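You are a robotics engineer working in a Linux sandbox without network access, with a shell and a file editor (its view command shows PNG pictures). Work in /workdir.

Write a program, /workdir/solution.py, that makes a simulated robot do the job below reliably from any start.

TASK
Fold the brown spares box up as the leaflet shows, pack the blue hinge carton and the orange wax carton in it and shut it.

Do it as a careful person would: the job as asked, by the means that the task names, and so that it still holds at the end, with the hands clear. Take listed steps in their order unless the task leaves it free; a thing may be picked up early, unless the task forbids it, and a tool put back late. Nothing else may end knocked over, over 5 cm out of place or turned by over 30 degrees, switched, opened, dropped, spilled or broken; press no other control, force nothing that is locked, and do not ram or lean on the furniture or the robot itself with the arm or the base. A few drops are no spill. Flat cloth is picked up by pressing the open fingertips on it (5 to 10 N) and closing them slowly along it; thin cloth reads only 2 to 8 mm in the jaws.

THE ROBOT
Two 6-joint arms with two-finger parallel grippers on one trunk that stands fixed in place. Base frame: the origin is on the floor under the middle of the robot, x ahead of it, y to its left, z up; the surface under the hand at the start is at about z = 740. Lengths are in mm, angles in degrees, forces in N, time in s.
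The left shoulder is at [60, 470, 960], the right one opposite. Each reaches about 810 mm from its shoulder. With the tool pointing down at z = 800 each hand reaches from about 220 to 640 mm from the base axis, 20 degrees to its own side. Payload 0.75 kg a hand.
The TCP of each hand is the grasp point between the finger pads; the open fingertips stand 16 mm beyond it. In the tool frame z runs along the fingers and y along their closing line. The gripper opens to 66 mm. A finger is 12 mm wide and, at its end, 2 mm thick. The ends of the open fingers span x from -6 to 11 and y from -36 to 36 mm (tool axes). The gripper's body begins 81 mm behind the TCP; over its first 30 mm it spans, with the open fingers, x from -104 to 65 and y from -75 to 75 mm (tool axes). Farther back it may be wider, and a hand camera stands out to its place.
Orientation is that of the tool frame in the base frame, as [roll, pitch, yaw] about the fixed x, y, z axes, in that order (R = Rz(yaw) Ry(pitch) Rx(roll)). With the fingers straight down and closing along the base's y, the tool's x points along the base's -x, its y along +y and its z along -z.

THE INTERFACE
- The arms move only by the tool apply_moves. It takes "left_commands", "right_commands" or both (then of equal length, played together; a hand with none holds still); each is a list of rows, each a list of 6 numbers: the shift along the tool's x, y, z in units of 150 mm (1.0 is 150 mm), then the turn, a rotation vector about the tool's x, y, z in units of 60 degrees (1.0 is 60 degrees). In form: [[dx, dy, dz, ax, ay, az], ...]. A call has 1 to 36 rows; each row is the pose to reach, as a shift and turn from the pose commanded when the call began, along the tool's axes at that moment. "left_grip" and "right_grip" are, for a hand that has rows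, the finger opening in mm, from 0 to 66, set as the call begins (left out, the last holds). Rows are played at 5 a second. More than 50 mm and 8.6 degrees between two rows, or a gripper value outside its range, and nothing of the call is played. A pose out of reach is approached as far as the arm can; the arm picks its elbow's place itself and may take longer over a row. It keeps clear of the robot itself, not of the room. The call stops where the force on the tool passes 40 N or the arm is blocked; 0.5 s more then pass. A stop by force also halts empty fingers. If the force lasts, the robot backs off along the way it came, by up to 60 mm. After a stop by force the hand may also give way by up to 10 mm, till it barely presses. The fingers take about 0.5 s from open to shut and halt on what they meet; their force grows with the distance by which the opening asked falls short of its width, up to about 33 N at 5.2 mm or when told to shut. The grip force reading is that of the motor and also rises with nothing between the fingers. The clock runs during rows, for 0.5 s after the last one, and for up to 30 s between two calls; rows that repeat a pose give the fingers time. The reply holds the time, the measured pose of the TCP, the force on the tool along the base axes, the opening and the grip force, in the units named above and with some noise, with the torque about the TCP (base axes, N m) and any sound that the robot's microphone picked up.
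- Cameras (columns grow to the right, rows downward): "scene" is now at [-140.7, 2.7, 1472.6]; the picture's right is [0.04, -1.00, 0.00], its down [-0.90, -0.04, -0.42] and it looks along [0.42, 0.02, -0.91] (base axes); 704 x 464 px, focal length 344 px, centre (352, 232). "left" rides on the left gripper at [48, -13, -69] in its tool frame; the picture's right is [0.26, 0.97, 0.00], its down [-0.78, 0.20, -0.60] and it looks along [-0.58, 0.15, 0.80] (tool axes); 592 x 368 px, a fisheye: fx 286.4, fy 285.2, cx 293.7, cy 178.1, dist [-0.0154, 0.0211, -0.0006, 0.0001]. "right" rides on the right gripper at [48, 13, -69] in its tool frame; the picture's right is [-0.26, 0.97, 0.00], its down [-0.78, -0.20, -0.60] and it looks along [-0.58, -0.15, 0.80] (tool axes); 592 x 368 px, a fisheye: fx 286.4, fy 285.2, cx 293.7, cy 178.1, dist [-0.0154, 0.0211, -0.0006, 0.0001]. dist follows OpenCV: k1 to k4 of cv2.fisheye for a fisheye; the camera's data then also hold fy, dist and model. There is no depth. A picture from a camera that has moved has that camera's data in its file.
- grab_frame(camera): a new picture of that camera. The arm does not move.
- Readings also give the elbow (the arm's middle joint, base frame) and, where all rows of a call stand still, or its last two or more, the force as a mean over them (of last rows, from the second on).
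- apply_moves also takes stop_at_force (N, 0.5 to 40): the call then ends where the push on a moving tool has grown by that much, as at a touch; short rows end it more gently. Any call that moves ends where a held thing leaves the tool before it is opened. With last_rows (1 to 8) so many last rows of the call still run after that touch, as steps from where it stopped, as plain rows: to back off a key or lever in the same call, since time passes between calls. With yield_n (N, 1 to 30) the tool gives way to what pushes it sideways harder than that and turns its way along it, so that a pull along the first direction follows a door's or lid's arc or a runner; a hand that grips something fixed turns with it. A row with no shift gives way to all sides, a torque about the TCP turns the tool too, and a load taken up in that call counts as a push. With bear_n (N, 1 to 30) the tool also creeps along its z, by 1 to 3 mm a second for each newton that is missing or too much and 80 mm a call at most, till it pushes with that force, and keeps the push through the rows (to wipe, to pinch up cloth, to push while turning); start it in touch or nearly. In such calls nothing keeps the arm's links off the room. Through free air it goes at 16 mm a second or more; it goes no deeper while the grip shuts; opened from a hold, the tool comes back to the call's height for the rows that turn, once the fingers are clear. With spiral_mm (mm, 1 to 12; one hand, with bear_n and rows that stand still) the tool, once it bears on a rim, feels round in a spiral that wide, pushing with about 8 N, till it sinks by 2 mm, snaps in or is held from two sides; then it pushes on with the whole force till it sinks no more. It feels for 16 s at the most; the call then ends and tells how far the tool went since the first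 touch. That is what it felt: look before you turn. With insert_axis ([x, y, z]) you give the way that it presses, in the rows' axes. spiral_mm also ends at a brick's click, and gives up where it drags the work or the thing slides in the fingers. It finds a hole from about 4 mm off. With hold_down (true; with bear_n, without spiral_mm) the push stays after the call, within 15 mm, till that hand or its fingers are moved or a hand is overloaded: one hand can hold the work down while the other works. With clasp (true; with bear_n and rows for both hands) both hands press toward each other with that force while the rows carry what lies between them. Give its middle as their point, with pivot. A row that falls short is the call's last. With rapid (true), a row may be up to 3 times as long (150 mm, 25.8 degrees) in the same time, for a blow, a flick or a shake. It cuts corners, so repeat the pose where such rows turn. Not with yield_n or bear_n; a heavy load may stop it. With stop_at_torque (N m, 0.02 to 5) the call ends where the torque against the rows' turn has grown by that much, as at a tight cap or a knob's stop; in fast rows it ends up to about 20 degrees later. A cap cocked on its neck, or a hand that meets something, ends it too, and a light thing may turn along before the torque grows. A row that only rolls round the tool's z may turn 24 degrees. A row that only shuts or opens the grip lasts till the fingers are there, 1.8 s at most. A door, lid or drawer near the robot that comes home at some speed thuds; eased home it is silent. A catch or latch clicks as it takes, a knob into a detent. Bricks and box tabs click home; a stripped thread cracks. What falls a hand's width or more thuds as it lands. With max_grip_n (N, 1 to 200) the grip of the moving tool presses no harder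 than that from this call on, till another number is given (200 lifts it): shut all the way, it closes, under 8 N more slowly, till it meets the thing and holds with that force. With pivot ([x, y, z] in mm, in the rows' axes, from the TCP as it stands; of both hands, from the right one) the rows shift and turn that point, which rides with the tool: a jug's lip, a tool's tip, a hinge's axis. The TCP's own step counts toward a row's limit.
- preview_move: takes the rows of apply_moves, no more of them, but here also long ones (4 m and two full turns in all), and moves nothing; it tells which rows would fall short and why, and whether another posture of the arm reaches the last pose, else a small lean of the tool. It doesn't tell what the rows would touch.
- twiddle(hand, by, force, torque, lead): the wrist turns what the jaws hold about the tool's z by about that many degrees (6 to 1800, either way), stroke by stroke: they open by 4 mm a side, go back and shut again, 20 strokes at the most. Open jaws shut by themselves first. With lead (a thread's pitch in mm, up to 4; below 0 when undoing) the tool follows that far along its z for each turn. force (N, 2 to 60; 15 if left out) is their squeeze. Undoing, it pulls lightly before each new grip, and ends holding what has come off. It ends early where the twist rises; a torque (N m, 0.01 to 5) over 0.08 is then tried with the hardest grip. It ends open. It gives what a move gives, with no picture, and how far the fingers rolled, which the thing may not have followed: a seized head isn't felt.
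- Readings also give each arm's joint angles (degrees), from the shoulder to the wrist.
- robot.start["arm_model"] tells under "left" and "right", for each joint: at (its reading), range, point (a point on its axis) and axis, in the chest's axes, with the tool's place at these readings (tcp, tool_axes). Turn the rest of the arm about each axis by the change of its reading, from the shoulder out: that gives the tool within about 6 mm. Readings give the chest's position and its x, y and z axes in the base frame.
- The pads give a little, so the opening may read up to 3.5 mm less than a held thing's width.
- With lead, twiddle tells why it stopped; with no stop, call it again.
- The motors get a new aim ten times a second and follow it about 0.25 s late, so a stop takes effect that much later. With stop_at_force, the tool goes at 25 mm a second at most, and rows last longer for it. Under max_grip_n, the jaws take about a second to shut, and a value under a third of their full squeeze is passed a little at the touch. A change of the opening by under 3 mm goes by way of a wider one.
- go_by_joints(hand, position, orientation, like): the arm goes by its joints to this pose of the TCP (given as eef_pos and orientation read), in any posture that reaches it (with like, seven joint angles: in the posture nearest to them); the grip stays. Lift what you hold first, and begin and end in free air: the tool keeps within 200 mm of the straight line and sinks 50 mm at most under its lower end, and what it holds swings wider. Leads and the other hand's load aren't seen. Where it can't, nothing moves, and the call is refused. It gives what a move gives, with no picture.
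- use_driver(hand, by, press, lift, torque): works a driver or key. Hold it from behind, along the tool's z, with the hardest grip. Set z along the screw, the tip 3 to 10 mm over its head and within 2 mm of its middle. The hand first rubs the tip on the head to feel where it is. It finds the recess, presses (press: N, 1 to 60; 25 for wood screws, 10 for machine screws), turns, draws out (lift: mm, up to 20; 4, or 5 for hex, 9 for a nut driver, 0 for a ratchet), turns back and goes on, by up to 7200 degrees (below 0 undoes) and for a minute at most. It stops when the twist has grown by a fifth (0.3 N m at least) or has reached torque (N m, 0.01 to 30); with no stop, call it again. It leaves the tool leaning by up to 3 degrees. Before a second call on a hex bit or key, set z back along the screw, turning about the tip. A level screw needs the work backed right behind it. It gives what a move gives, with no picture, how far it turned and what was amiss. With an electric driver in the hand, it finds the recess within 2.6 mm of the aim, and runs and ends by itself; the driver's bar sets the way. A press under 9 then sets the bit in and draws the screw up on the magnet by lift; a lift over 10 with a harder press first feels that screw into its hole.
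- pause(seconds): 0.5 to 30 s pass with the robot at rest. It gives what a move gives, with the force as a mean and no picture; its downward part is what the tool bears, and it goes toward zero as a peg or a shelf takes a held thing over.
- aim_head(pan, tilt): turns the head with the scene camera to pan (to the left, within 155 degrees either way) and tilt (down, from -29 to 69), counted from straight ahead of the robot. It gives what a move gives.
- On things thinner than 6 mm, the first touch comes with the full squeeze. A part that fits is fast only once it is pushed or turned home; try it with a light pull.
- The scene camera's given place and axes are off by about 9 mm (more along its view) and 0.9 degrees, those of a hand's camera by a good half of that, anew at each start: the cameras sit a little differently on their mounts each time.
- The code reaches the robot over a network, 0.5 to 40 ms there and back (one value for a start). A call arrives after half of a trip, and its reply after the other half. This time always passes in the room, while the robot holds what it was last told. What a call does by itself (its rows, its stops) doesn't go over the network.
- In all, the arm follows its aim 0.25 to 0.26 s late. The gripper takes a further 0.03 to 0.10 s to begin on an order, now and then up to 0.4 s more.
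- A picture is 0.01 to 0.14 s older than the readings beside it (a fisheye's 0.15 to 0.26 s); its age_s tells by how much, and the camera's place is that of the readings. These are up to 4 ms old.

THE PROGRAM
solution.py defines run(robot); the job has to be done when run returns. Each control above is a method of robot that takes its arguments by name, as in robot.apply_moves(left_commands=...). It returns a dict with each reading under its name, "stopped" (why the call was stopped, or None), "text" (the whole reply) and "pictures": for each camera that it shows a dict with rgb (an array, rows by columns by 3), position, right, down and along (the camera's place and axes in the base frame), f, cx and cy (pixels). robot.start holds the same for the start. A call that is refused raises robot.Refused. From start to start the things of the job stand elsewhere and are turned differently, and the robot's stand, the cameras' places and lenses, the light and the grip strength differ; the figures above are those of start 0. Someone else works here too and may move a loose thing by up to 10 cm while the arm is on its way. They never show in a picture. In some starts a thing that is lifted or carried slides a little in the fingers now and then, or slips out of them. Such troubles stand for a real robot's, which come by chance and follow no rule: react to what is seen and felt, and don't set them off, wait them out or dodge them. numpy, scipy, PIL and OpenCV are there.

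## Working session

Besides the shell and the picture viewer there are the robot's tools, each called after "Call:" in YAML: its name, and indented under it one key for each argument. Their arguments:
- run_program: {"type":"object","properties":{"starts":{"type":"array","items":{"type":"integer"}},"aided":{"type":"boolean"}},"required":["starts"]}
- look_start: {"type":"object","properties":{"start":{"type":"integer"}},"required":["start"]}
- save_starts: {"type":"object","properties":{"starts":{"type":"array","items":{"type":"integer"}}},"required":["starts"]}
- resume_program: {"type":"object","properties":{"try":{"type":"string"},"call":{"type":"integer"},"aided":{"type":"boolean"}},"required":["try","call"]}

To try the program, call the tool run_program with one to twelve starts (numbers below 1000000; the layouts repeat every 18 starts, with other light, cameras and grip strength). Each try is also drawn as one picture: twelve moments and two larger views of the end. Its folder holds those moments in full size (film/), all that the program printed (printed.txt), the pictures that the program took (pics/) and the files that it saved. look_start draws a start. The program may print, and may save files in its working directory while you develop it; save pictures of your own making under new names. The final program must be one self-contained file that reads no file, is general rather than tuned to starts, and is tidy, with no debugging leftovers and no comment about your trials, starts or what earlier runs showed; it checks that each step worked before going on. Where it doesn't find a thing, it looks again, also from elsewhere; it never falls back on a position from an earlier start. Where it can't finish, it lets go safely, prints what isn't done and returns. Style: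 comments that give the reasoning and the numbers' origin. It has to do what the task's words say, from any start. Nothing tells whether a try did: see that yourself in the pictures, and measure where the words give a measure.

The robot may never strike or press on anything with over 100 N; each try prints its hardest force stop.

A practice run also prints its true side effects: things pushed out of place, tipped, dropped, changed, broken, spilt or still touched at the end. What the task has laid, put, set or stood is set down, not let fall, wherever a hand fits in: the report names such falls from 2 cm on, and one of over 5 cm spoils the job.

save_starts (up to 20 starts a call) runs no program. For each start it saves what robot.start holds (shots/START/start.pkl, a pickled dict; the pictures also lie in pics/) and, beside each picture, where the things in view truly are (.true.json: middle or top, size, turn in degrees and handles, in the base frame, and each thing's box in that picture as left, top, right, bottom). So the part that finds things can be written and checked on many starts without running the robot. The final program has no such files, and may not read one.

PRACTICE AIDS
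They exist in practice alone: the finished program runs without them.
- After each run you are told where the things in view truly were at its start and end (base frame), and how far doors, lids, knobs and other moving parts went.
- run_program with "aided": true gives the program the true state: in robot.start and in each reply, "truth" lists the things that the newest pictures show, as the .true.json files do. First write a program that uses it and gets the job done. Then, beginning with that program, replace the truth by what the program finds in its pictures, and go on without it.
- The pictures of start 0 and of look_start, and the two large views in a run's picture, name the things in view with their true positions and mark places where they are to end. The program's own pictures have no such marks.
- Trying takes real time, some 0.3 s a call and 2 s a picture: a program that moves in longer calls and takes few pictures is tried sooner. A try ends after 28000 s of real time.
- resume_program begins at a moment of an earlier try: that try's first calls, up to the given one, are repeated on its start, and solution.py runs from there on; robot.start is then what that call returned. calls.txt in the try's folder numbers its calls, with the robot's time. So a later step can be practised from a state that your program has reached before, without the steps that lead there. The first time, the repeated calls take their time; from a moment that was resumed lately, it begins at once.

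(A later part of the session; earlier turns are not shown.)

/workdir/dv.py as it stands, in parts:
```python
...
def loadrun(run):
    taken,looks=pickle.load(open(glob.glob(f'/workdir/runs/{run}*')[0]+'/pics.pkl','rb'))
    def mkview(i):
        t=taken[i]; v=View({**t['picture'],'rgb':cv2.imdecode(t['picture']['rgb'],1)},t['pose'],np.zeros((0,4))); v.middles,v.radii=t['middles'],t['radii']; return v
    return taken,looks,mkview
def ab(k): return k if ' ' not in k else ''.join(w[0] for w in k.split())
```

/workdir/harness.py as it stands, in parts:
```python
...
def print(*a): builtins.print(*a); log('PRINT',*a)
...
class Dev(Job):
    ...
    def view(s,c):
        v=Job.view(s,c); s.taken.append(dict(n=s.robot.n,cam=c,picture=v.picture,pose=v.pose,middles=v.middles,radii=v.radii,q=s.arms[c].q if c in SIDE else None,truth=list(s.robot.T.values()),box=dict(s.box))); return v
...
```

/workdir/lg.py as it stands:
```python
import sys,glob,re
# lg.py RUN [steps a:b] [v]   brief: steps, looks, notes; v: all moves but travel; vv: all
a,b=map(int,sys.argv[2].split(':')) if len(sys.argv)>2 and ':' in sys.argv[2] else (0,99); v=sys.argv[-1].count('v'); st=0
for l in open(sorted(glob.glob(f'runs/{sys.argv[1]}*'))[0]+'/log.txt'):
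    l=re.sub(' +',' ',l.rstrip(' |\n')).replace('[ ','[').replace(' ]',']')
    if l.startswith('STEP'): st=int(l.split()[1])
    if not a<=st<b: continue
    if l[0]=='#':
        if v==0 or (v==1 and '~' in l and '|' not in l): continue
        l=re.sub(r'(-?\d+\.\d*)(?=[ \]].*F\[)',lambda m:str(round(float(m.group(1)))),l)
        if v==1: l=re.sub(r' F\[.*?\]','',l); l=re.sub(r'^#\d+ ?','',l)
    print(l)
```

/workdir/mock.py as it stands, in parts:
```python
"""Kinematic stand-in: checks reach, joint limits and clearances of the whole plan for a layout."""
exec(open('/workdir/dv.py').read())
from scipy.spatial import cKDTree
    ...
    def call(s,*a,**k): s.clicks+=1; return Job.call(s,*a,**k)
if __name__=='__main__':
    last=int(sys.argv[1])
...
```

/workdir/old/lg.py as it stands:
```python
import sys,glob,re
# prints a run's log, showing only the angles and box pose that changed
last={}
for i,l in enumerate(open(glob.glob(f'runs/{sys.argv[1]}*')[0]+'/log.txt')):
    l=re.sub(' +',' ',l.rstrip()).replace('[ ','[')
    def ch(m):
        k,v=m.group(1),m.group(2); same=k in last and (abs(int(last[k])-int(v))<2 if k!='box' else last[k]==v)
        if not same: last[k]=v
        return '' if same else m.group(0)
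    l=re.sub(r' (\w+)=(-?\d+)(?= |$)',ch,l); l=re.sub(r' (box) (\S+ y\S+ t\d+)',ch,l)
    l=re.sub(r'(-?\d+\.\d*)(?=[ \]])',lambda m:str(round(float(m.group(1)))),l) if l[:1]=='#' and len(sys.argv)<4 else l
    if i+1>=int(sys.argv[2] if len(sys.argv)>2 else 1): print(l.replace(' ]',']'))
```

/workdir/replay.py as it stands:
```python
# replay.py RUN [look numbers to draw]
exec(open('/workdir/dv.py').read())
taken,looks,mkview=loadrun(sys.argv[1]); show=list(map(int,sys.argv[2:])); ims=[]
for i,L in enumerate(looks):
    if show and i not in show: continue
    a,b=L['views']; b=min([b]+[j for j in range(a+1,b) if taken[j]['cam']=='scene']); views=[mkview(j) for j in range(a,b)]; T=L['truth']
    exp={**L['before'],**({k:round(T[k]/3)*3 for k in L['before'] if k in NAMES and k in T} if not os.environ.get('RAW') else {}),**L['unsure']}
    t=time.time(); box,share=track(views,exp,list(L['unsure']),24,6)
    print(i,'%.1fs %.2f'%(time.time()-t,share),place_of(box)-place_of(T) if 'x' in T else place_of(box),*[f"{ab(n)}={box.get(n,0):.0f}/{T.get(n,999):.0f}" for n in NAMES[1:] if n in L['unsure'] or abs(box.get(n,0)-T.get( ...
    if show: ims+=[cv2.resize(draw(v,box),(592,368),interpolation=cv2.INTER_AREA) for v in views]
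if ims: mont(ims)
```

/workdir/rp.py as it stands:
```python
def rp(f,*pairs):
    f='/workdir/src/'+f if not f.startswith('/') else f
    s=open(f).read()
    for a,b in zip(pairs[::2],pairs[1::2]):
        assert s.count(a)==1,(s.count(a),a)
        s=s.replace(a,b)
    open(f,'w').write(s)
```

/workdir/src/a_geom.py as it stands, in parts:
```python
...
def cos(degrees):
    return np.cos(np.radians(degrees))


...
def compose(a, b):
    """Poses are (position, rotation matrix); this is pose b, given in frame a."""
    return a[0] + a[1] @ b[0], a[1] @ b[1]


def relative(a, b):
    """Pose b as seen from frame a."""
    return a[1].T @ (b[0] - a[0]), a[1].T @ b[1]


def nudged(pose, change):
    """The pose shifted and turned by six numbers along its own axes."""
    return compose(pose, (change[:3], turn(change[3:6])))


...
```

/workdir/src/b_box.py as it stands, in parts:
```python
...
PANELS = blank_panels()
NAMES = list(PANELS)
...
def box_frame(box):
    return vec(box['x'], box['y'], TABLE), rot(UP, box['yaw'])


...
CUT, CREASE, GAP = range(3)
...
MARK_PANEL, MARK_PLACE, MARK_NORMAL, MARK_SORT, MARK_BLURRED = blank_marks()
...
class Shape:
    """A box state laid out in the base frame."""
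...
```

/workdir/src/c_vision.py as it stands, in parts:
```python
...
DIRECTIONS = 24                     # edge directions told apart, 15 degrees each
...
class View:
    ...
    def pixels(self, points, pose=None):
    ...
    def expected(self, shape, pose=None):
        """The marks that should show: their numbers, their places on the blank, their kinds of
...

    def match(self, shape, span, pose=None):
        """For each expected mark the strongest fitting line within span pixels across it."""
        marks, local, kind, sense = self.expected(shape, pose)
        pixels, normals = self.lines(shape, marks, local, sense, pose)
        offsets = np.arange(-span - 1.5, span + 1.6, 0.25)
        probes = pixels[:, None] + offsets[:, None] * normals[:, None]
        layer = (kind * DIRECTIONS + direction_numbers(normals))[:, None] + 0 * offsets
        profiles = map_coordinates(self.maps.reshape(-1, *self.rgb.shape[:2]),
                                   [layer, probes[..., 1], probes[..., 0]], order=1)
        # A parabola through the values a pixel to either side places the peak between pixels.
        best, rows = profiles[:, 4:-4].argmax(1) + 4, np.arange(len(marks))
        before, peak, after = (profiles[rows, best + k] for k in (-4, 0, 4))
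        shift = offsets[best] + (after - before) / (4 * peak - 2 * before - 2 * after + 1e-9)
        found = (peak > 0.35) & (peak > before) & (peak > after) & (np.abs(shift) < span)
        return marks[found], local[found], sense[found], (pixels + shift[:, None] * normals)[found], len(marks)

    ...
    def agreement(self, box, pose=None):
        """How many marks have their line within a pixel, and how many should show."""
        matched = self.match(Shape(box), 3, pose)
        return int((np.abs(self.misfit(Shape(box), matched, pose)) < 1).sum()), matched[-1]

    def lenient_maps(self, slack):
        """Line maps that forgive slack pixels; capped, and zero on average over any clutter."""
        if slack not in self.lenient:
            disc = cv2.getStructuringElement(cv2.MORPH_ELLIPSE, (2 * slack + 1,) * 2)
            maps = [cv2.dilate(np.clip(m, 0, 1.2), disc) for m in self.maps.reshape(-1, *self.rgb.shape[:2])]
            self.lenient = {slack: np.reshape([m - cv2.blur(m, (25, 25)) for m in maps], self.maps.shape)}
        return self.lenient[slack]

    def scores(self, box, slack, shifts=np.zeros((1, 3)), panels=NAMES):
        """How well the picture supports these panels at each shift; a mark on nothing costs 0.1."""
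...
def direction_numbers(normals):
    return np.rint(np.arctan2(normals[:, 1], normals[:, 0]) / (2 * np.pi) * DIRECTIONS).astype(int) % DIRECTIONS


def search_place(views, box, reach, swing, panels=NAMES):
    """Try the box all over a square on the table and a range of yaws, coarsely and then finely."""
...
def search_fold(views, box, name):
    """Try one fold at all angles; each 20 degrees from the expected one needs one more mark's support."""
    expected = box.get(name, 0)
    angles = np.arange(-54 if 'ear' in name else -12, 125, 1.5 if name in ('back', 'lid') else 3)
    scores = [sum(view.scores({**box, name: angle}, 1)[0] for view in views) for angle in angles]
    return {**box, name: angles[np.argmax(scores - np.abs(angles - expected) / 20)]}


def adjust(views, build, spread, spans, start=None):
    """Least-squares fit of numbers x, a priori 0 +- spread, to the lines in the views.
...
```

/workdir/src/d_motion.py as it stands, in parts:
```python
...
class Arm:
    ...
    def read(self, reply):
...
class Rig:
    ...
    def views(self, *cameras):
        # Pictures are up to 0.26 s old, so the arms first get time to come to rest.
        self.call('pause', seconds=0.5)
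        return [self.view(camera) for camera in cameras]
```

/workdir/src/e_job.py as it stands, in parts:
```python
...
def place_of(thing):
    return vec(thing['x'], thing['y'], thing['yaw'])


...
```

```bash
cd /workdir && python3 lg.py 060_start2 19:20 vv; python3 lg.py 060_start2 14:15 vv | head -30; ls runs/060_start2 runs/060_start2/film
```

```text
STEP 19 shut the lid after call 456 t=828
#457 let_go:6 R[-66 -28 22] e[1 0 -2] F[3 2 6] w1.8
#458 let_go:7 R[-102 -56 98] e[0 2 0] F[7 11 -4] w29.8
#459~stand_by:5 R[-18 -293 189] e[0 0 -1] F[11 4 -2] w65.8
LOOK33 #462 [363.9 4.4 0.4] err [-3.7 4.3 0.2] lid=4/0 flap=49/55
#463~shut_lid:16 R[55 -106 251] e[0 -1 -3] F[-14 -10 -5] w43.8
#464 shut_lid:17 R[53 -15 222] e[-3 0 -2] F[-17 -16 -6] w43.8
#465 shut_lid:18 R[-5 -22 146] e[11 -8 -10] F[-1 -1 3] w44.0 | x=351 y=-3 back=91 lid=7 flap=135
STOP 466 stopped in row 2 (right hand): the held thing left the tool; the commanded pose is now the
BYJ 466 left go_on
BYJ 467 right go_on
#469 shut_lid:20 R[-11 -22 144] e[5 -7 -12] F[3 5 -1] w35.1 | x=331 lid=2 flap=146
#470 shut_lid:21 R[-23 -15 149] e[-7 0 -7] F[6 6 -7] w35.6 | x=321 y=0
#471 shut_lid:23 R[-47 -13 105] e[5 2 7] F[4 5 8] w35.7 | x=316 y=4 lid=26 flap=142
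STOP 472 stopped in row 3 (right hand): the held thing left the tool; the commanded pose is now the
BYJ 472 left go_on
STOP 473 stopped (right hand): the held thing left the tool; the commanded pose is now the measured
BYJ 473 right go_on
#475 shut_lid:23 R[-48 -13 74] e[8 2 8] F[4 3 10] w36.3 | lw=88 lid=45
#476 shut_lid:26 R[-7 -14 108] e[22 1 20] F[-1 -8 16] w35.8 | x=307 y=1 yaw=2 lw=86 lid=16 flap=152
#477 shut_lid:27 R[-17 -13 102] e[11 2 14] F[-1 -2 14] w59.4 | lid=21 flap=131
STOP 478 stopped in row 3 (right hand): the force on the tool passed its limit at 40 N (the reading
BYJ 478 left go_on
BYJ 479 right go_on
STOP 480 stopped (right hand): the force on the tool passed its limit at 40 N (the readings are fro
#481 shut_lid:28 R[-11 -8 106] e[20 7 42] F[3 5 3] w60.1 | x=310 y=3 yaw=4 lid=16
#483 shut_lid:30 R[-9 -4 126] e[23 11 52] F[0 1 -2] w60.3 | x=313 y=5 yaw=3 lid=9 flap=118
#484 shut_lid:31 R[-14 -9 179] e[17 6 55] F[0 0 -7] w60.2 | x=298 y=-7 yaw=-3 lid=1 flap=89
#485~stand_by:5 R[-10 -295 220] e[6 -1 30] F[11 2 1] w65.9 | x=342 y=-70 yaw=8 lid=13 flap=69
BYJ 485 right travel
LOOK34 #490 [339.2 -66.7 8.4] err [-3.2 3.7 0.2] lid=13/13 flap=88/69 lw=86/86 rw=83/88
PRINT Trying to shut the lid: the lid fold stands at only 13 degrees
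BYJ 491 left back_off
#493 back_off:15 L[62 352 189] e[0 0 0] F[-2 0 -2] w65.9
#494 back_off:17 L[62 352 189] e[0 0 0] F[-1 1 -1] w65.9
#495~stand_by:5 L[63 352 190] e[0 1 0] F[-8 5 -2] w65.9
BYJ 495 right back_off
#497 back_off:15 R[-23 -224 192] e[0 0 0] F[0 -1 -1] w65.9
#498 back_off:17 R[-23 -224 192] e[0 0 0] F[-1 -1 0] w65.9
#499~stand_by:5 R[-22 -223 190] e[0 0 0] F[-9 -1 -3] w65.9
LOOK35 #503 [339.9 -66.2 8.3] err [-2.5 4.2 0.1] lid=12/13 flap=64/69
#504~stand_by:5 R[-21 -223 191] e[1 0 1] F[-6 -2 -2] w65.9
LOOK36 #507 [339.2 -66. 8.3] err [-3.2 4.4 0.1] lid=12/13 flap=64/69
#508~shut_lid:16 R[5 -105 238] e[-2 0 -2] F[-13 -6 -3] w44.0
#509 shut_lid:17 R[5 -14 207] e[-1 1 -2] F[-9 -7 0] w44.0
#510 shut_lid:18 R[-15 -18 148] e[2 -3 -8] F[-1 -1 6] w44.2 | lid=25 flap=122
#511 shut_lid:20 R[-11 -20 147] e[5 -5 -9] F[12 10 -3] w34.9 | x=340 y=-72 flap=134
#512 shut_lid:21 R[-16 -14 154] e[0 0 -2] F[13 10 -3] w34.9 | x=331 y=-69 yaw=7 lid=22 flap=129
#513 shut_lid:23 R[-54 -13 100] e[-2 2 2] F[-1 0 7] w34.9 | lw=88 lid=56
#514 shut_lid:23 R[-62 -12 67] e[-5 3 0] F[1 2 5] w35.1 | lid=73
#515 shut_lid:26 R[-28 -11 92] e[0 4 4] F[-8 -7 7] w39.1 | x=338 flap=108
#516 shut_lid:27 R[-29 -13 89] e[0 2 1] F[-3 -2 3] w60.1 | flap=102
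#517 shut_lid:28 R[-32 -13 66] e[-1 2 2] F[-8 -6 10] w59.6 | lid=91 front=89 flap=94
#519 shut_lid:30 R[-32 -14 75] e[-1 0 1] F[0 0 -8] w60.1 | flap=90
#520 shut_lid:31 R[-31 -15 124] e[0 0 0] F[0 0 -8] w60.1
#521~stand_by:5 R[-21 -222 190] e[1 2 0] F[10 2 0] w65.9
LOOK37 #525 [337.4 -64. 7.8] err [-1.9 3.4 0.2] lid=88/91 lw=77/89 rw=91/89
PRINT DONE
STEP 14 pack the blue hinge carton after call 305 t=565
#306 let_go:6 R[-68 -63 20] e[1 -3 -4] F[-3 -5 2] w2.0 | lt=81
#307 let_go:7 R[-102 -89 98] e[2 1 -1] F[9 11 -4] w30.0
#308~stand_by:5 R[-82 -287 190] e[0 0 0] F[10 5 -2] w65.9
CARTON blue 64 [324.6 443.7 90.] ([329.0, 437.0, 749.0], 90.0, 0) ['0.95']
#311~pick:7 L[-107 446 96] e[1 0 1] F[1 0 5] w65.9
CARTON blue 65 [324. 439.9 91.1] ([329.0, 437.0, 749.0], 90.0, 0) ['0.99']
#314~pick:12 L[-108 442 75] e[1 0 0] F[0 1 4] w65.9
#315 pick:13 L[-107 442 6] e[2 0 1] F[2 1 5] w65.9
#316 pick:14 L[-108 442 5] e[1 -1 0] F[3 1 5] w51.4
#317 pick:16 L[-109 442 18] e[0 -1 -1] F[8 1 -9] w51.9
LOOK21 #319 [431.1 -1.9 -0.2] err [-4.3 4.1 0.5]
#321 carry:4 L[-29 185 18] e[1 0 -1] F[-7 7 5] w51.4
LOOK22 #323 [431. -2.2 -0.2] err [-4.4 3.7 0.6]
CARTON blue 68 [414. 185.3 0.] ([407.0, 179.0, 751.0], 180.0, 2) ['0.94']
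#326 pack:27 L[-9 34 22] e[1 2 0] F[1 -2 5] w51.4
#327 set_down:3 L[-6 32 18] e[4 0 10] F[-4 4 16] w51.5
#328 set_down:7 L[-6 32 19] e[4 0 11] F[0 1 0] w59.4
#329 set_down:8 L[-36 33 106] e[-1 1 -2] F[7 -11 -6] w59.4
#330~packed:5 L[-44 149 189] e[1 -1 -1] F[12 -9 -1] w65.9
CARTON blue 70 [423.6 27.4 0.2] ([427.0, 26.0, 752.0], -180.0, 0) ['0.87']
CARTON blue 70 [430.4 31.3 -0.4] ([427.0, 26.0, 752.0], -180.0, 0) ['0.87']
#334~stand_by:5 L[-81 292 189] e[1 0 -1] F[10 -6 -2] w65.9
PRINT Trying to pack the blue hinge carton: the blue hinge carton does not lie well in the box
BYJ 335 left back_off
#337 back_off:15 L[-81 292 189] e[0 0 0] F[1 -1 -1] w65.9
#338 back_off:17 L[-81 292 189] e[0 0 0] F[0 -1 -1] w65.9
#339~stand_by:5 L[-81 292 189] e[1 0 -2] F[11 -3 -2] w65.9
BYJ 339 right back_off
#341 back_off:15 R[-82 -289 190] e[0 0 0] F[-1 -1 0] w65.9
runs/060_start2:
calls.txt
film
film.png
log.txt
pics
pics.pkl
printed.txt
saved.pkl
solution.py

runs/060_start2/film:
00_0s.png
01_77s.png
02_178s.png
03_299s.png
04_440s.png
05_526s.png
06_632s.png
07_706s.png
08_780s.png
09_828s.png
10_921s.png
11_977s.png
```

```bash
cd /workdir && python3 lg.py 060_start1 19:20 vv; python3 lg.py 059 19:20 vv
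```

```text
STEP 19 shut the lid after call 442 t=822
#443 let_go:6 R[-65 -33 23] e[1 0 -1] F[-5 -9 5] w2.0
#444 let_go:7 R[-101 -61 98] e[0 2 0] F[6 12 -3] w30.0
#445~stand_by:5 R[-6 -294 190] e[1 0 0] F[9 4 -2] w65.9
LOOK35 #448 [362. 2.3 0.1] err [-3.1 -0.3 -0.4] lid=1/0 flap=54/57 rbe=90/-69
#449~shut_lid:16 R[51 -104 252] e[0 1 -1] F[-13 -10 -5] w44.0
#450 shut_lid:17 R[49 -14 221] e[-2 1 -2] F[-17 -15 -5] w44.0
#451 shut_lid:18 R[-13 -17 150] e[3 -2 -6] F[-11 -12 3] w44.9 | flap=120 lid=23 back=91
#452 shut_lid:20 R[-9 -20 149] e[7 -5 -6] F[13 18 2] w36.1 | x=361 y=-0 yaw=-0 flap=132
#453 shut_lid:21 R[-17 -14 155] e[-1 1 0] F[12 14 -1] w36.1 | x=346 y=5 flap=130 lid=17 rbe=-71
#454 shut_lid:23 R[-57 -11 103] e[-5 4 5] F[-1 2 8] w36.3 | lw=88 lid=52 rw=88
#455 shut_lid:23 R[-64 -10 66] e[-7 5 0] F[0 2 6] w36.3 | lid=73
#456 shut_lid:26 R[-31 -10 94] e[-2 5 6] F[-8 -12 8] w41.2 | x=355 flap=109 lid=71
#457 shut_lid:27 R[-27 -14 88] e[2 1 0] F[-4 -7 1] w60.2 | flap=102 lid=73
#458 shut_lid:28 R[-30 -15 66] e[2 0 2] F[-7 -11 13] w59.6 | flap=88 lid=91 front=90
#460 shut_lid:30 R[-30 -16 74] e[1 0 -1] F[0 1 -8] w60.2
#461 shut_lid:31 R[-30 -16 124] e[1 -1 0] F[1 1 -7] w60.2
#462~stand_by:5 R[-11 -291 190] e[1 1 0] F[10 3 0] w65.9
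LOOK36 #466 [352.7 5.8 -0.3] err [-2.8 -0.1 -0.1] lid=90/91 lw=13/89 rbe=90/-71 rw=79/89
PRINT DONE
STEP 19 shut the lid after call 507 t=905
#508 let_go:6 R[-67 -30 23] e[0 0 -1] F[-2 -2 4] w2.0
#509 let_go:7 R[-101 -58 98] e[1 2 -1] F[7 12 -4] w29.6
#510~stand_by:5 R[-5 -292 189] e[0 0 -1] F[11 4 -1] w65.9
LOOK14 #513 [359.5 1. -0.9] err [-0.7 -5.2 -0.9] lid=0/0 flap=44/46
#514~shut_lid:16 R[55 -105 254] e[-2 0 -1] F[-13 -10 -5] w43.7
#515 shut_lid:17 R[53 -14 224] e[-3 1 -1] F[-15 -14 -5] w43.7
#516 shut_lid:18 R[-13 -18 150] e[3 -3 -5] F[-6 -7 6] w44.5 | flap=120 lid=22 back=91
#517 shut_lid:20 R[-8 -19 149] e[8 -4 -7] F[14 18 2] w35.5 | x=357 y=5 yaw=-0 flap=132
#518 shut_lid:21 R[-17 -15 155] e[-1 0 -1] F[11 14 0] w35.5 | x=342 y=9 lid=17
#519 shut_lid:23 R[-59 -10 100] e[-7 5 2] F[-1 1 8] w35.5 | y=11 yaw=-1 rw=88 lid=54
#520 shut_lid:23 R[-64 -10 66] e[-8 5 -1] F[0 3 6] w35.5 | x=345 flap=130 lid=73
#521 shut_lid:26 R[-31 -11 92] e[-3 4 4] F[-8 -12 8] w39.8 | x=351 yaw=-0 flap=107
#522 shut_lid:27 R[-28 -15 87] e[0 0 -1] F[-4 -6 1] w59.7 | flap=102
#523 shut_lid:28 R[-32 -15 65] e[0 0 0] F[-8 -11 10] w59.3 | y=10 flap=89 lid=91
#525 shut_lid:30 R[-31 -15 74] e[0 0 0] F[3 5 -8] w59.7
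#526 shut_lid:31 R[-31 -16 123] e[0 -1 -1] F[1 1 -8] w59.7
#527~stand_by:5 R[-4 -291 190] e[2 0 0] F[10 3 0] w65.5
LOOK15 #531 [350.8 5.2 -0.7] err [-1.4 -4.8 -0.3] lid=88/91 lw=81/89 rw=69/89
PRINT DONE
```

```bash
cd /workdir && python3 - <<'E'
from rp import rp
rp('c_vision.py',
'''    def match(self, shape, span, pose=None):
''','''    def profiles(self, kind, pixels, normals, offsets, twist=0):
        """Each mark's line map across the mark, for its own direction or one twist steps off it."""
        probes = pixels[:, None] + offsets[:, None] * normals[:, None]
        layer = kind * DIRECTIONS + (direction_numbers(normals) + twist) % DIRECTIONS
        return map_coordinates(self.maps.reshape(-1, *self.rgb.shape[:2]),
                               [layer[:, None] + 0 * offsets, probes[..., 1], probes[..., 0]], order=1)

    def match(self, shape, span, pose=None):
''',
'''        probes = pixels[:, None] + offsets[:, None] * normals[:, None]
        layer = (kind * DIRECTIONS + direction_numbers(normals))[:, None] + 0 * offsets
        profiles = map_coordinates(self.maps.reshape(-1, *self.rgb.shape[:2]),
                                   [layer, probes[..., 1], probes[..., 0]], order=1)
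''','''        profiles = self.profiles(kind, pixels, normals, offsets)
''',
'''    def lenient_maps(self, slack):
''','''    def support(self, box, name):
        """How well the picture supports the angle of one fold, in marks; a mark on nothing costs 0.2.

        Grain and shading also raise the line maps. So a line counts only by what it has more than
        2 pixels to either side and than turned by 30 degrees."""
        shape = Shape(box)
        marks, local, kind, sense = self.expected(shape)
        lines, offsets = self.lines(shape, marks, local, sense), np.arange(-2, 2.1, 0.5)
        own, *rivals = (self.profiles(kind, *lines, offsets + aside, twist)
                        for aside, twist in ((0, 0), (2, 0), (-2, 0), (0, 2), (0, -2)))
        support = (np.clip(2 * (own - np.max(rivals, 0)), 0, 1) * np.exp(-(offsets / 1.2) ** 2 / 2)).max(1)
        own_crease = (MARK_PANEL[marks] == NAMES.index(name)) & (MARK_SORT[marks] == CREASE)
        return (support - 0.2)[~own_crease].sum()

    def lenient_maps(self, slack):
''',
'''    """Try one fold at all angles; each 20 degrees from the expected one needs one more mark's support."""''',
'''    """Try one fold at all angles; each 30 degrees from the expected one needs one more mark's support."""''',
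'''    scores = [sum(view.scores({**box, name: angle}, 1)[0] for view in views) for angle in angles]
    return {**box, name: angles[np.argmax(scores - np.abs(angles - expected) / 20)]}''',
'''    scores = [sum(view.support({**box, name: angle}, name) for view in views) for angle in angles]
    return {**box, name: angles[np.argmax(scores - np.abs(angles - expected) / 30)]}''')
E
(python3 replay.py 060_start1 | grep = > /tmp/r1.txt &
python3 replay.py 060_start2 | grep = > /tmp/r2.txt; wait); cat /tmp/r1.txt /tmp/r2.txt
```

```text
1 0.6s 0.92 [-2.1  0.4  0. ] lbe=11/8
4 0.5s 0.88 [-1.2  0.  -0.3] rbe=15/11
5 0.9s 0.90 [-1.7  0.  -0.1] back=22/22 rbe=18/13
7 0.5s 0.86 [-1.9 -0.5 -0.1] rfe=12/8
8 0.7s 0.78 [-1.4 -0.6 -0.2] front=23/22 rfe=14/12
9 1.0s 0.78 [-1.1  0.4 -0.3] front=87/90 lfe=-28/-24 rfe=-23/-24
10 1.8s 0.80 [-0.6 -1.1 -0.1] back=94/94 lid=-0/-0 lbe=-44/-44 rbe=-44/-44 rw=1/-0
12 0.8s 0.81 [-3.4 -2.6 -0.5] lfe=-22/-24 lbe=-41/-44
13 0.8s 0.81 [-2.8 -2.3 -0.5] lfe=77/83 lbe=78/80
15 0.9s 0.76 [-2.6 -1.4 -0.5] rfe=-24/-24 rbe=-45/-44
16 1.0s 0.75 [-2.3 -1.8 -0.5] rfe=80/82 rbe=-45/-43
18 0.9s 0.67 [-2.2 -1.3 -0.5] ro=46/46 ri=12/13
19 0.7s 0.70 [-1.9 -1.8 -0.4] front=86/91 ro=92/90
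20 0.4s 0.82 [-1.9 -0.7 -0.3] front=87/91
22 0.9s 0.67 [-2.8  0.3 -0.4] lo=47/46 li=12/13
23 0.7s 0.68 [-3.  -2.4 -0.4] lo=87/90
24 0.3s 0.79 [-3.1 -1.4 -0.7] front=87/90
29 0.9s 0.67 [-2.2 -0.8 -0.7] lid=1/-0 flap=4/-0
30 1.1s 0.61 [-2.5 -1.1 -0.1] lid=3/1 flap=54/61 rw=-3/-3
31 1.2s 0.55 [-2.7 -0.8  0.1] back=89/89 lid=-0/1 rw=85/85
33 0.8s 0.44 [-11.8   4.8  -6.3] front=95/90 lid=1/1 lw=6/-0
34 1.2s 0.58 [-3.3  0.4 -0. ] back=89/89 lid=-1/0 lw=89/86
35 0.8s 0.57 [-2.8 -0.4 -0.2] lid=0/0 flap=55/57
36 1.4s 0.62 [-2.9 -0.4 -0.1] lid=90/91 lw=89/89 rw=90/89
1 0.5s 0.83 [-1.9  2.   0.3] rbe=13/10
2 0.9s 0.90 [-2.8  2.9  0.6] back=22/21 rbe=16/12
4 0.5s 0.90 [-3.   2.6  0.5] rfe=12/8
5 0.7s 0.86 [-4.4  3.1  0.4] front=25/23 rfe=14/12
6 1.0s 0.81 [-2.7  3.9  0.3] front=87/89 lfe=-18/-18 rfe=-18/-18
7 1.7s 0.83 [-2.6  4.7  0.4] back=94/95 lid=-1/-1 lbe=-44/-45 rbe=-45/-45 rw=-1/-2
9 0.8s 0.79 [-3.4  3.2 -0. ] lfe=-17/-18 lbe=-43/-45
10 0.8s 0.80 [-2.7  3.3  0.2] lfe=76/83 lbe=79/81
12 0.8s 0.76 [-2.8  3.5  0.4] rfe=-19/-18 rbe=-45/-45
13 0.8s 0.80 [-2.6  3.4  0.6] rfe=76/81 rbe=80/80
14 0.3s 0.79 [-3.   3.5  0.3] front=86/90
15 0.7s 0.68 [-3.4  3.3  0.4] ro=47/46 ri=11/13
16 0.6s 0.68 [-2.8  3.  -0.1] ro=97/90
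19 0.9s 0.62 [-3.9  4.1  0.2] lo=47/46 li=10/12
20 0.6s 0.70 [-2.8  2.7  0.4] lo=89/90
21 0.3s 0.79 [-4.2  4.   0.5] front=86/90
24 0.3s 0.71 [-3.   3.6  0.3] front=86/90
25 0.3s 0.74 [-3.1  3.9  0.1] front=94/90
27 0.9s 0.62 [-3.   3.6 -0.1] lid=0/-0 flap=0/-0
28 1.0s 0.56 [-3.   3.7  0.3] lid=2/1 flap=51/56 rw=-5/-6
29 1.3s 0.51 [-2.5  1.8 -0.2] back=90/90 lid=1/-1 rw=92/88
31 0.9s 0.52 [-4.8  4.4 -0.8] front=94/90 lid=2/-1 lw=2/-0
32 1.3s 0.50 [-5.9  3.8 -1.8] back=86/87 lid=4/0 lw=100/86
33 0.9s 0.56 [-3.7  4.8  0.3] lid=4/0 flap=46/55
34 1.6s 0.20 [ 49.6  93.4 -13.5] front=83/91 lid=84/13 lw=90/86 rw=76/88
35 1.2s 0.61 [-2.5  4.1  0.1] lid=11/13 flap=65/69
36 0.9s 0.62 [-2.8  4.1 -0. ] lid=12/13 flap=64/69
37 1.5s 0.65 [-1.9  3.4  0.2] lid=88/91 lw=77/89 rw=90/89
```

```bash
cd /workdir && python3 replay.py 060_start1 33 34 && cp v/a.png v/b.png && python3 replay.py 060_start2 31 32 && python3 lg.py 060_start1 18:19
```

```text
33 1.3s 0.44 [-11.8   4.8  -6.3] front=95/90 lid=1/1 lw=6/-0
34 1.7s 0.58 [-3.3  0.4 -0. ] back=89/89 lid=-1/0 lw=89/86
31 1.3s 0.52 [-4.8  4.4 -0.8] front=94/90 lid=2/-1 lw=2/-0
32 1.8s 0.50 [-5.9  3.8 -1.8] back=86/87 lid=4/0 lw=100/86
STEP 18 fold the left wing after call 417 t=771
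LOOK32 #424 [361.7 1.4 -0.3] err [-3.9 -1.2 -0.6] rbe=90/-69
LOOK33 #430 [354.4 6.3 -5.4] err [-10.8 3.7 -5.5] lid=3/1 lw=5/-0 rbe=90/-69
LOOK34 #442 [360.9 3.5 -0.8] err [-4.5 0.5 -0.9] back=88/89 lid=4/0 lw=89/86 rbe=90/-69
```

View /workdir/v/b.png

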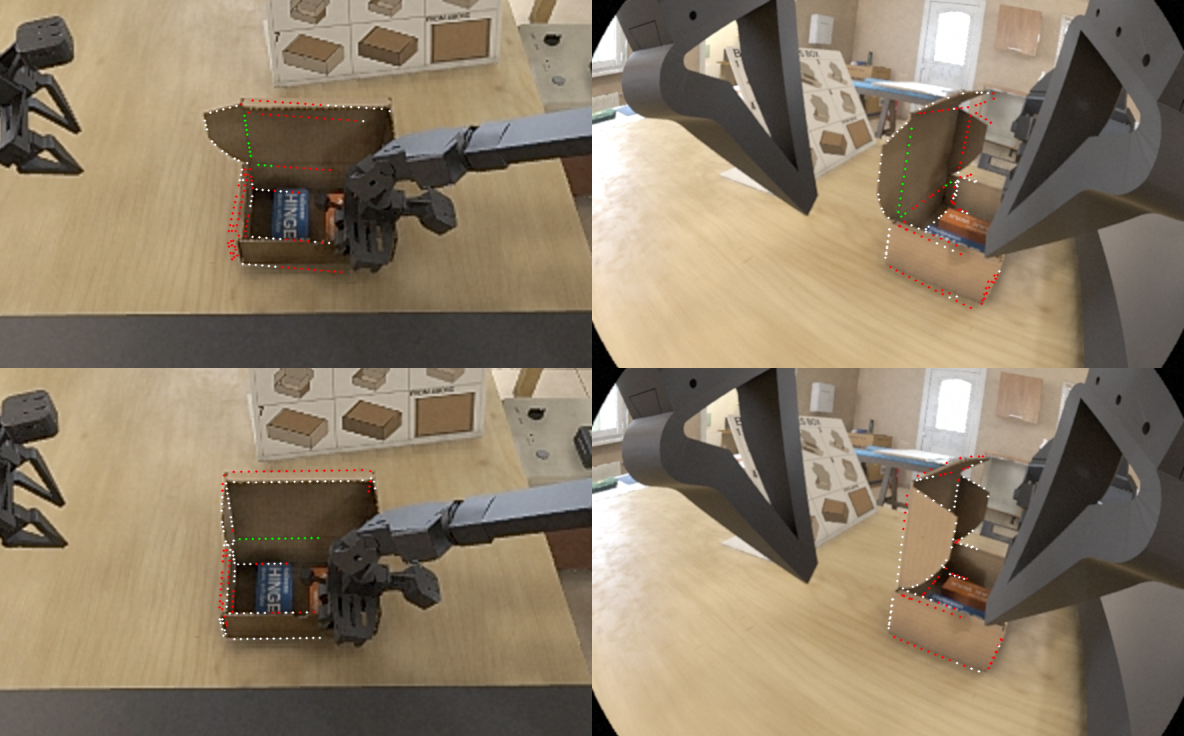

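View /workdir/v/a.png

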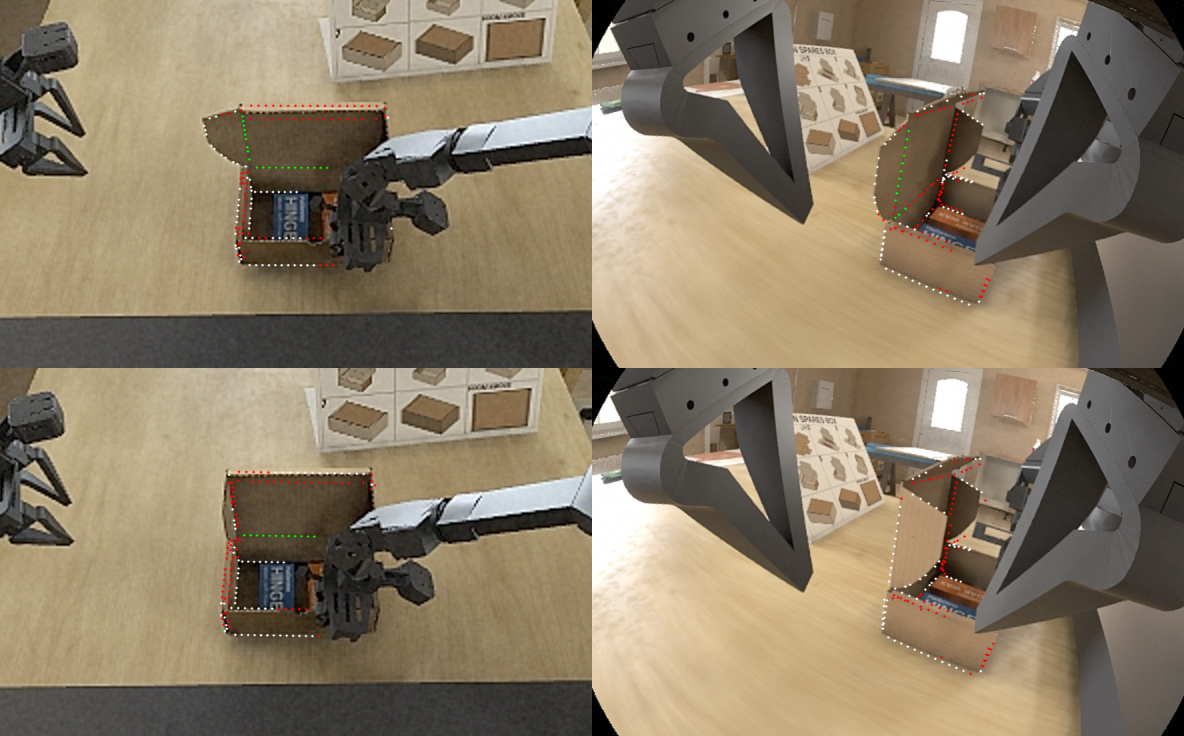

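```bash
cd /workdir && cat > ev.py <<'E'
# ev.py RUN... : tracking statistics over the saved looks
exec(open('/workdir/dv.py').read())
from multiprocessing import Pool
cv2.setNumThreads(1)
def one(run):
    taken,looks,mkview=loadrun(run); R=[]
    for i,L in enumerate(looks):
        a,b=L['views']; b=min([b]+[j for j in range(a+1,b) if taken[j]['cam']=='scene']); views=[mkview(j) for j in range(a,b)]; T=L['truth']
        if 'x' not in T: continue
        exp={**L['before'],**{k:round(T[k]/3)*3 for k in L['before'] if k in NAMES and k in T},**L['unsure']}
        box,share=follow(views,exp,list(L['unsure']))
        R.append((i,share,place_of(box)-place_of(T),{n:box[n]-T[n] for n in NAMES if n in T and n in box and (n in L['unsure'] or n in('front','back','lid'))}))
    return R
if __name__=='__main__':
    A={}
    for run,R in zip(sys.argv[1:],Pool(2).map(one,sys.argv[1:],1)):
        if not R: continue
        E=np.array([r[2] for r in R]); m=np.median(E,0); print(run,len(R),'offset',m,'scatter',np.round(np.sqrt(((E-m)**2).mean(0)),2).tolist(),'share',np.percentile([r[1] for r in R],[0,25,50]).round(2).tolist())
        for i,s,e,a in R:
            bad={ab(n):round(v) for n,v in a.items() if abs(v)>(3.5 if n in('back','lid') else 7.5)}
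            if bad or np.abs((e-m)*(1,1,2)).max()>3: print('   ',i,'%.2f'%s,e-m,bad)
            for n,v in a.items(): A.setdefault(n.replace('left ','').replace('right ',''),[]).append(v)
    print(*[f'{n}: {np.median(v):.1f}±{np.percentile(np.abs(v-np.median(v)),80):.1f}' for n,v in A.items()],sep=' | ')
E
python3 - <<'E'
from rp import rp
rp('c_vision.py',
'''def track(views, box, unsure, reach, swing):
    """The box state that fits the views, given the expected one, and the share of marks that agree."""
    sure = []
    for name, (parent, _) in PANELS.items():
        if parent is None or parent in sure and name not in unsure:
            sure.append(name)
    box = search_place(views, box, reach, swing, sure)
    for name in unsure:
''','''def fit_box(views, box, unsure):
    """The box state near the given one that fits the views, and the share of marks that agree with it."""
    for name in unsure:
''',
'''    return box, agreeing / max(showing, 60)
''','''    return box, agreeing / max(showing, 60)


def follow(views, expected, unsure):
    """Fit the box where it is expected; while that fits poorly, also nearby, and as far off as someone
    may have moved it. That search goes by the panels whose folds are known."""
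    sure = []
    for name, (parent, _) in PANELS.items():
        if parent is None or parent in sure and name not in unsure:
            sure.append(name)
    best = fit_box(views, expected, unsure)
    for good, reach, swing in ((0.75, 24, 6), (0.6, 136, 40)):
        if best[1] < good:
            moved = search_place(views, expected, reach, swing, sure)
            best = max(best, fit_box(views, moved, unsure), key=lambda fit: fit[1])
    return best
''')
rp('e_job.py',
'''            views = self.views('scene', *cameras)
            box, share = track(views, expected, list(unsure), 24, 6)
            if share < 0.6:                                     # someone may have moved it by 10 cm
                box, share = max((box, share), track(views, expected, list(unsure), 136, 40), key=lambda fit: fit[1])
''','''            box, share = follow(self.views('scene', *cameras), expected, list(unsure))
''')
E
for r in 052 053 054 055 056 057 058 059; do python3 lg.py $r | grep -c LOOK; done; time python3 ev.py 060_start1 060_start2 054 055 056 057 058 059
```

```text
12
0
1
14
1
1
2
16
060_start1 37 offset [-2.6 -0.8 -0.4] scatter [0.8, 0.78, 0.26] share [0.53, 0.67, 0.78]
    5 0.90 [0.8 1.  0.2] {'rbe': -10}
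060_start2 38 offset [-3.   3.5  0.3] scatter [0.81, 0.68, 0.27] share [0.51, 0.63, 0.75]
    16 0.68 [ 0.1 -0.5 -0.3] {'ro': 8}
    33 0.56 [-0.6  1.3 -0. ] {'lid': 4, 'flap': -10}
    34 0.52 [ 0.7 -0.7 -0.6] {'lw': -89}
    37 0.65 [ 1.1 -0.1 -0.1] {'lw': -12}
054 1 offset [ 0.7 -4.7 -1.2] scatter [0.0, 0.0, 0.0] share [0.82, 0.82, 0.82]
055 14 offset [-0.9 -6.8 -1.3] scatter [0.82, 0.67, 0.13] share [0.65, 0.73, 0.79]
    0 0.79 [1.7 1.3 0.3] {'lbe': 22}
    6 0.79 [ 0.7  0.2 -0.1] {'rfe': -85}
056 1 offset [-1.4 -7.2 -0.9] scatter [0.0, 0.0, 0.0] share [0.78, 0.78, 0.78]
057 1 offset [-0.8 -8.3 -0.7] scatter [0.0, 0.0, 0.0] share [0.68, 0.68, 0.68]
    0 0.68 [0. 0. 0.] {'lbe': 10, 'rbe': 13}
058 2 offset [-0.9 -7.4 -1. ] scatter [0.23, 0.45, 0.12] share [0.69, 0.7, 0.71]
059 16 offset [-0.9 -6.2 -0.9] scatter [4.69, 1.06, 0.27] share [0.56, 0.59, 0.63]
    4 0.68 [-12.8  -0.   -0. ] {}
    5 0.63 [-13.6   0.2   0.6] {}
back ear: -0.7±4.0 | back: -0.4±0.9 | front ear: 0.2±5.5 | front: -0.6±2.1 | lid: 0.3±1.2 | wing: 1.0±2.5 | outer: 0.4±2.0 | inner: -0.5±0.7 | flap: -1.9±5.2
real	1m53.717s
user	3m5.494s
sys	0m10.228s
```

```bash
cd /workdir && sed -i 's/track(views,exp,list(L\[.unsure.\]),24,6)/follow(views,exp,list(L["unsure"]))/' replay.py && python3 lg.py 059 | grep -E "LOOK[3456] "; python3 replay.py 059 4 5; cp v/a.png v/b.png; python3 replay.py 055 0 6
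```

```text
LOOK3 #416 [428.1 -1.3 -1.3] err [-1.3 -6.9 -1.]
LOOK4 #423 [363.6 0.9 -0.5] err [-13.6 -5.7 -1.] lid=0/0 flap=1/-0
LOOK5 #434 [363. 3.2 0.] err [-14.4 -5.2 -0.5] lid=2/1 flap=55/56 rw=-1/-1
LOOK6 #446 [358.8 1.9 -0.9] err [-0.4 -5.7 -1.] lid=1/1 rw=16/14
4 1.5s 0.68 [-13.7  -6.3  -0.9] lid=0/0 flap=1/-0
5 1.8s 0.63 [-14.6  -6.   -0.3] lid=2/1 flap=55/56 rw=-0/-1
0 1.4s 0.79 [ 0.9 -5.4 -1. ] back=93/93 lid=0/0 lbe=-16/-38 rbe=-39/-38 rw=3/1
6 0.5s 0.79 [-0.2 -6.6 -1.4] rfe=-4/81 rbe=78/79
```

View /workdir/v/a.png

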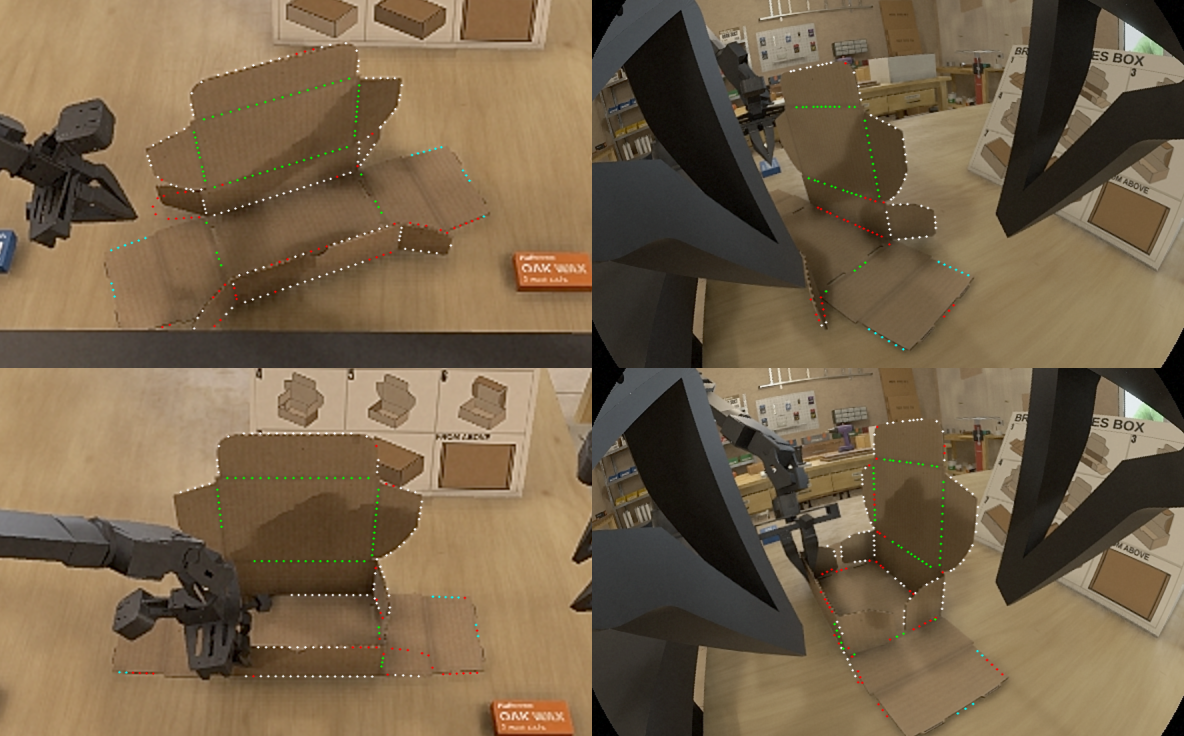

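View /workdir/v/b.png

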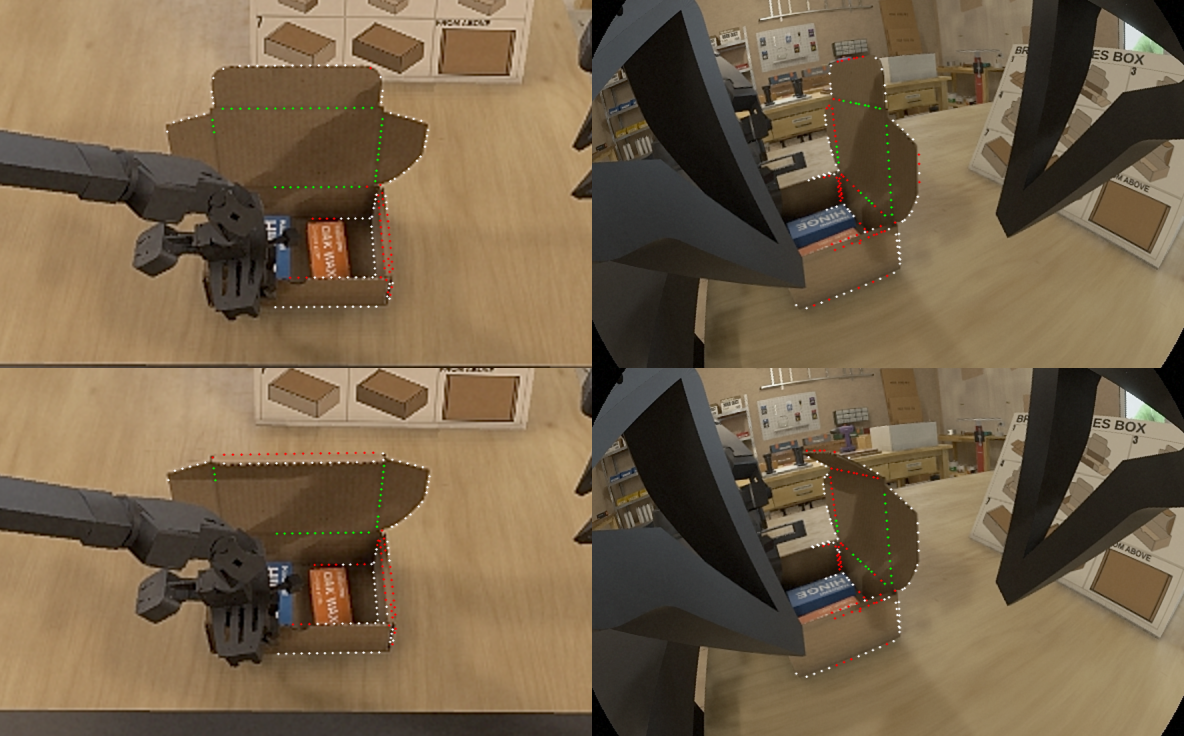

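```bash
cd /workdir && python3 - <<'E'
from rp import rp
rp('c_vision.py',
'''        2 pixels to either side and than turned by 30 degrees."""
''','''        2 pixels to either side and than turned by 30 degrees. Marks that fall on one line share it."""
''',
'''        lines, offsets = self.lines(shape, marks, local, sense), np.arange(-2, 2.1, 0.5)
        own, *rivals = (self.profiles(kind, *lines, offsets + aside, twist)
''','''        (pixels, normals), offsets = self.lines(shape, marks, local, sense), np.arange(-2, 2.1, 0.5)
        own, *rivals = (self.profiles(kind, pixels, normals, offsets + aside, twist)
''',
'''        return (support - 0.2)[~own_crease].sum()
''','''        gaps = pixels - pixels[:, None]
        distances = (gaps ** 2).sum(2) / 9 + (gaps * normals).sum(2) ** 2 / 2
        sharing = (np.exp(-distances / 2) * (np.abs(normals @ normals.T) > cos(25))).sum(1)
        return ((support - 0.2) / sharing)[~own_crease].sum()
''',
'''each 30 degrees from the expected one needs one more mark's support."""''','''each 40 degrees from the expected one needs one more mark's support."""''',
'''np.abs(angles - expected) / 30''','''np.abs(angles - expected) / 40''',
'''    def build(x):
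        return {**box, **{key: box[key] + change for key, change in zip(keys, x)}}, [view.pose for view in views]

    box = build(adjust(views, build, np.full(len(keys), 3.), (4, 2.5, 2)))[0]
    agreeing, showing = np.sum([view.agreement(box) for view in views], 0)
''','''    frame = box_frame(box)

    def build(x):
        return ({**box, **{key: box[key] + change for key, change in zip(keys, x)}},
                [compose(nudged(frame, change), relative(frame, view.pose))
                 for view, change in zip(views, x[len(keys):].reshape(-1, 6))])

    # Calibration on the flat blank leaves each camera a little free to swing round the box.
    spread = np.r_[np.full(len(keys), 3.), np.tile([0.5, 0.5, 0.5, 0.3, 0.3, 0.1], len(views))]
    box, poses = build(adjust(views, build, spread, (4, 2.5, 2)))
    agreeing, showing = np.sum([view.agreement(box, pose) for view, pose in zip(views, poses)], 0)
''')
E
time python3 ev.py 060_start1 060_start2 055 059 057
```

```text
060_start1 37 offset [-2.5 -0.6 -0.3] scatter [0.84, 0.63, 0.25] share [0.58, 0.68, 0.79]
    5 0.90 [0.7 0.7 0.1] {'rbe': -10}
    16 0.73 [ 0.6 -0.9 -0.2] {'rbe': 138}
060_start2 38 offset [-3.2  3.4  0.3] scatter [0.8, 0.64, 0.26] share [0.53, 0.65, 0.75]
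    33 0.58 [ 0.   0.7 -0.3] {'lid': 5, 'flap': -13}
055 14 offset [-0.5 -6.7 -1.3] scatter [0.91, 0.77, 0.14] share [0.68, 0.74, 0.79]
    0 0.80 [1.8 1.7 0.2] {'lbe': 22}
    6 0.79 [ 0.5 -0.  -0.2] {'rfe': -86}
059 16 offset [-0.9 -6.4 -1. ] scatter [4.66, 1.51, 0.33] share [0.55, 0.62, 0.67]
    4 0.70 [-12.7   0.1  -0. ] {}
    5 0.65 [-13.3   0.2   0.5] {}
    13 0.68 [-0.2  3.1  0.5] {}
057 1 offset [-0.7 -8.4 -1.2] scatter [0.0, 0.0, 0.0] share [0.68, 0.68, 0.68]
back ear: -0.2±3.6 | back: -0.6±0.8 | front ear: 0.5±4.2 | front: -0.8±1.8 | lid: 0.4±1.2 | wing: 1.1±1.3 | outer: 0.7±1.6 | inner: -0.8±1.4 | flap: -2.8±4.3
real	2m16.761s
user	4m7.496s
sys	0m10.662s
```

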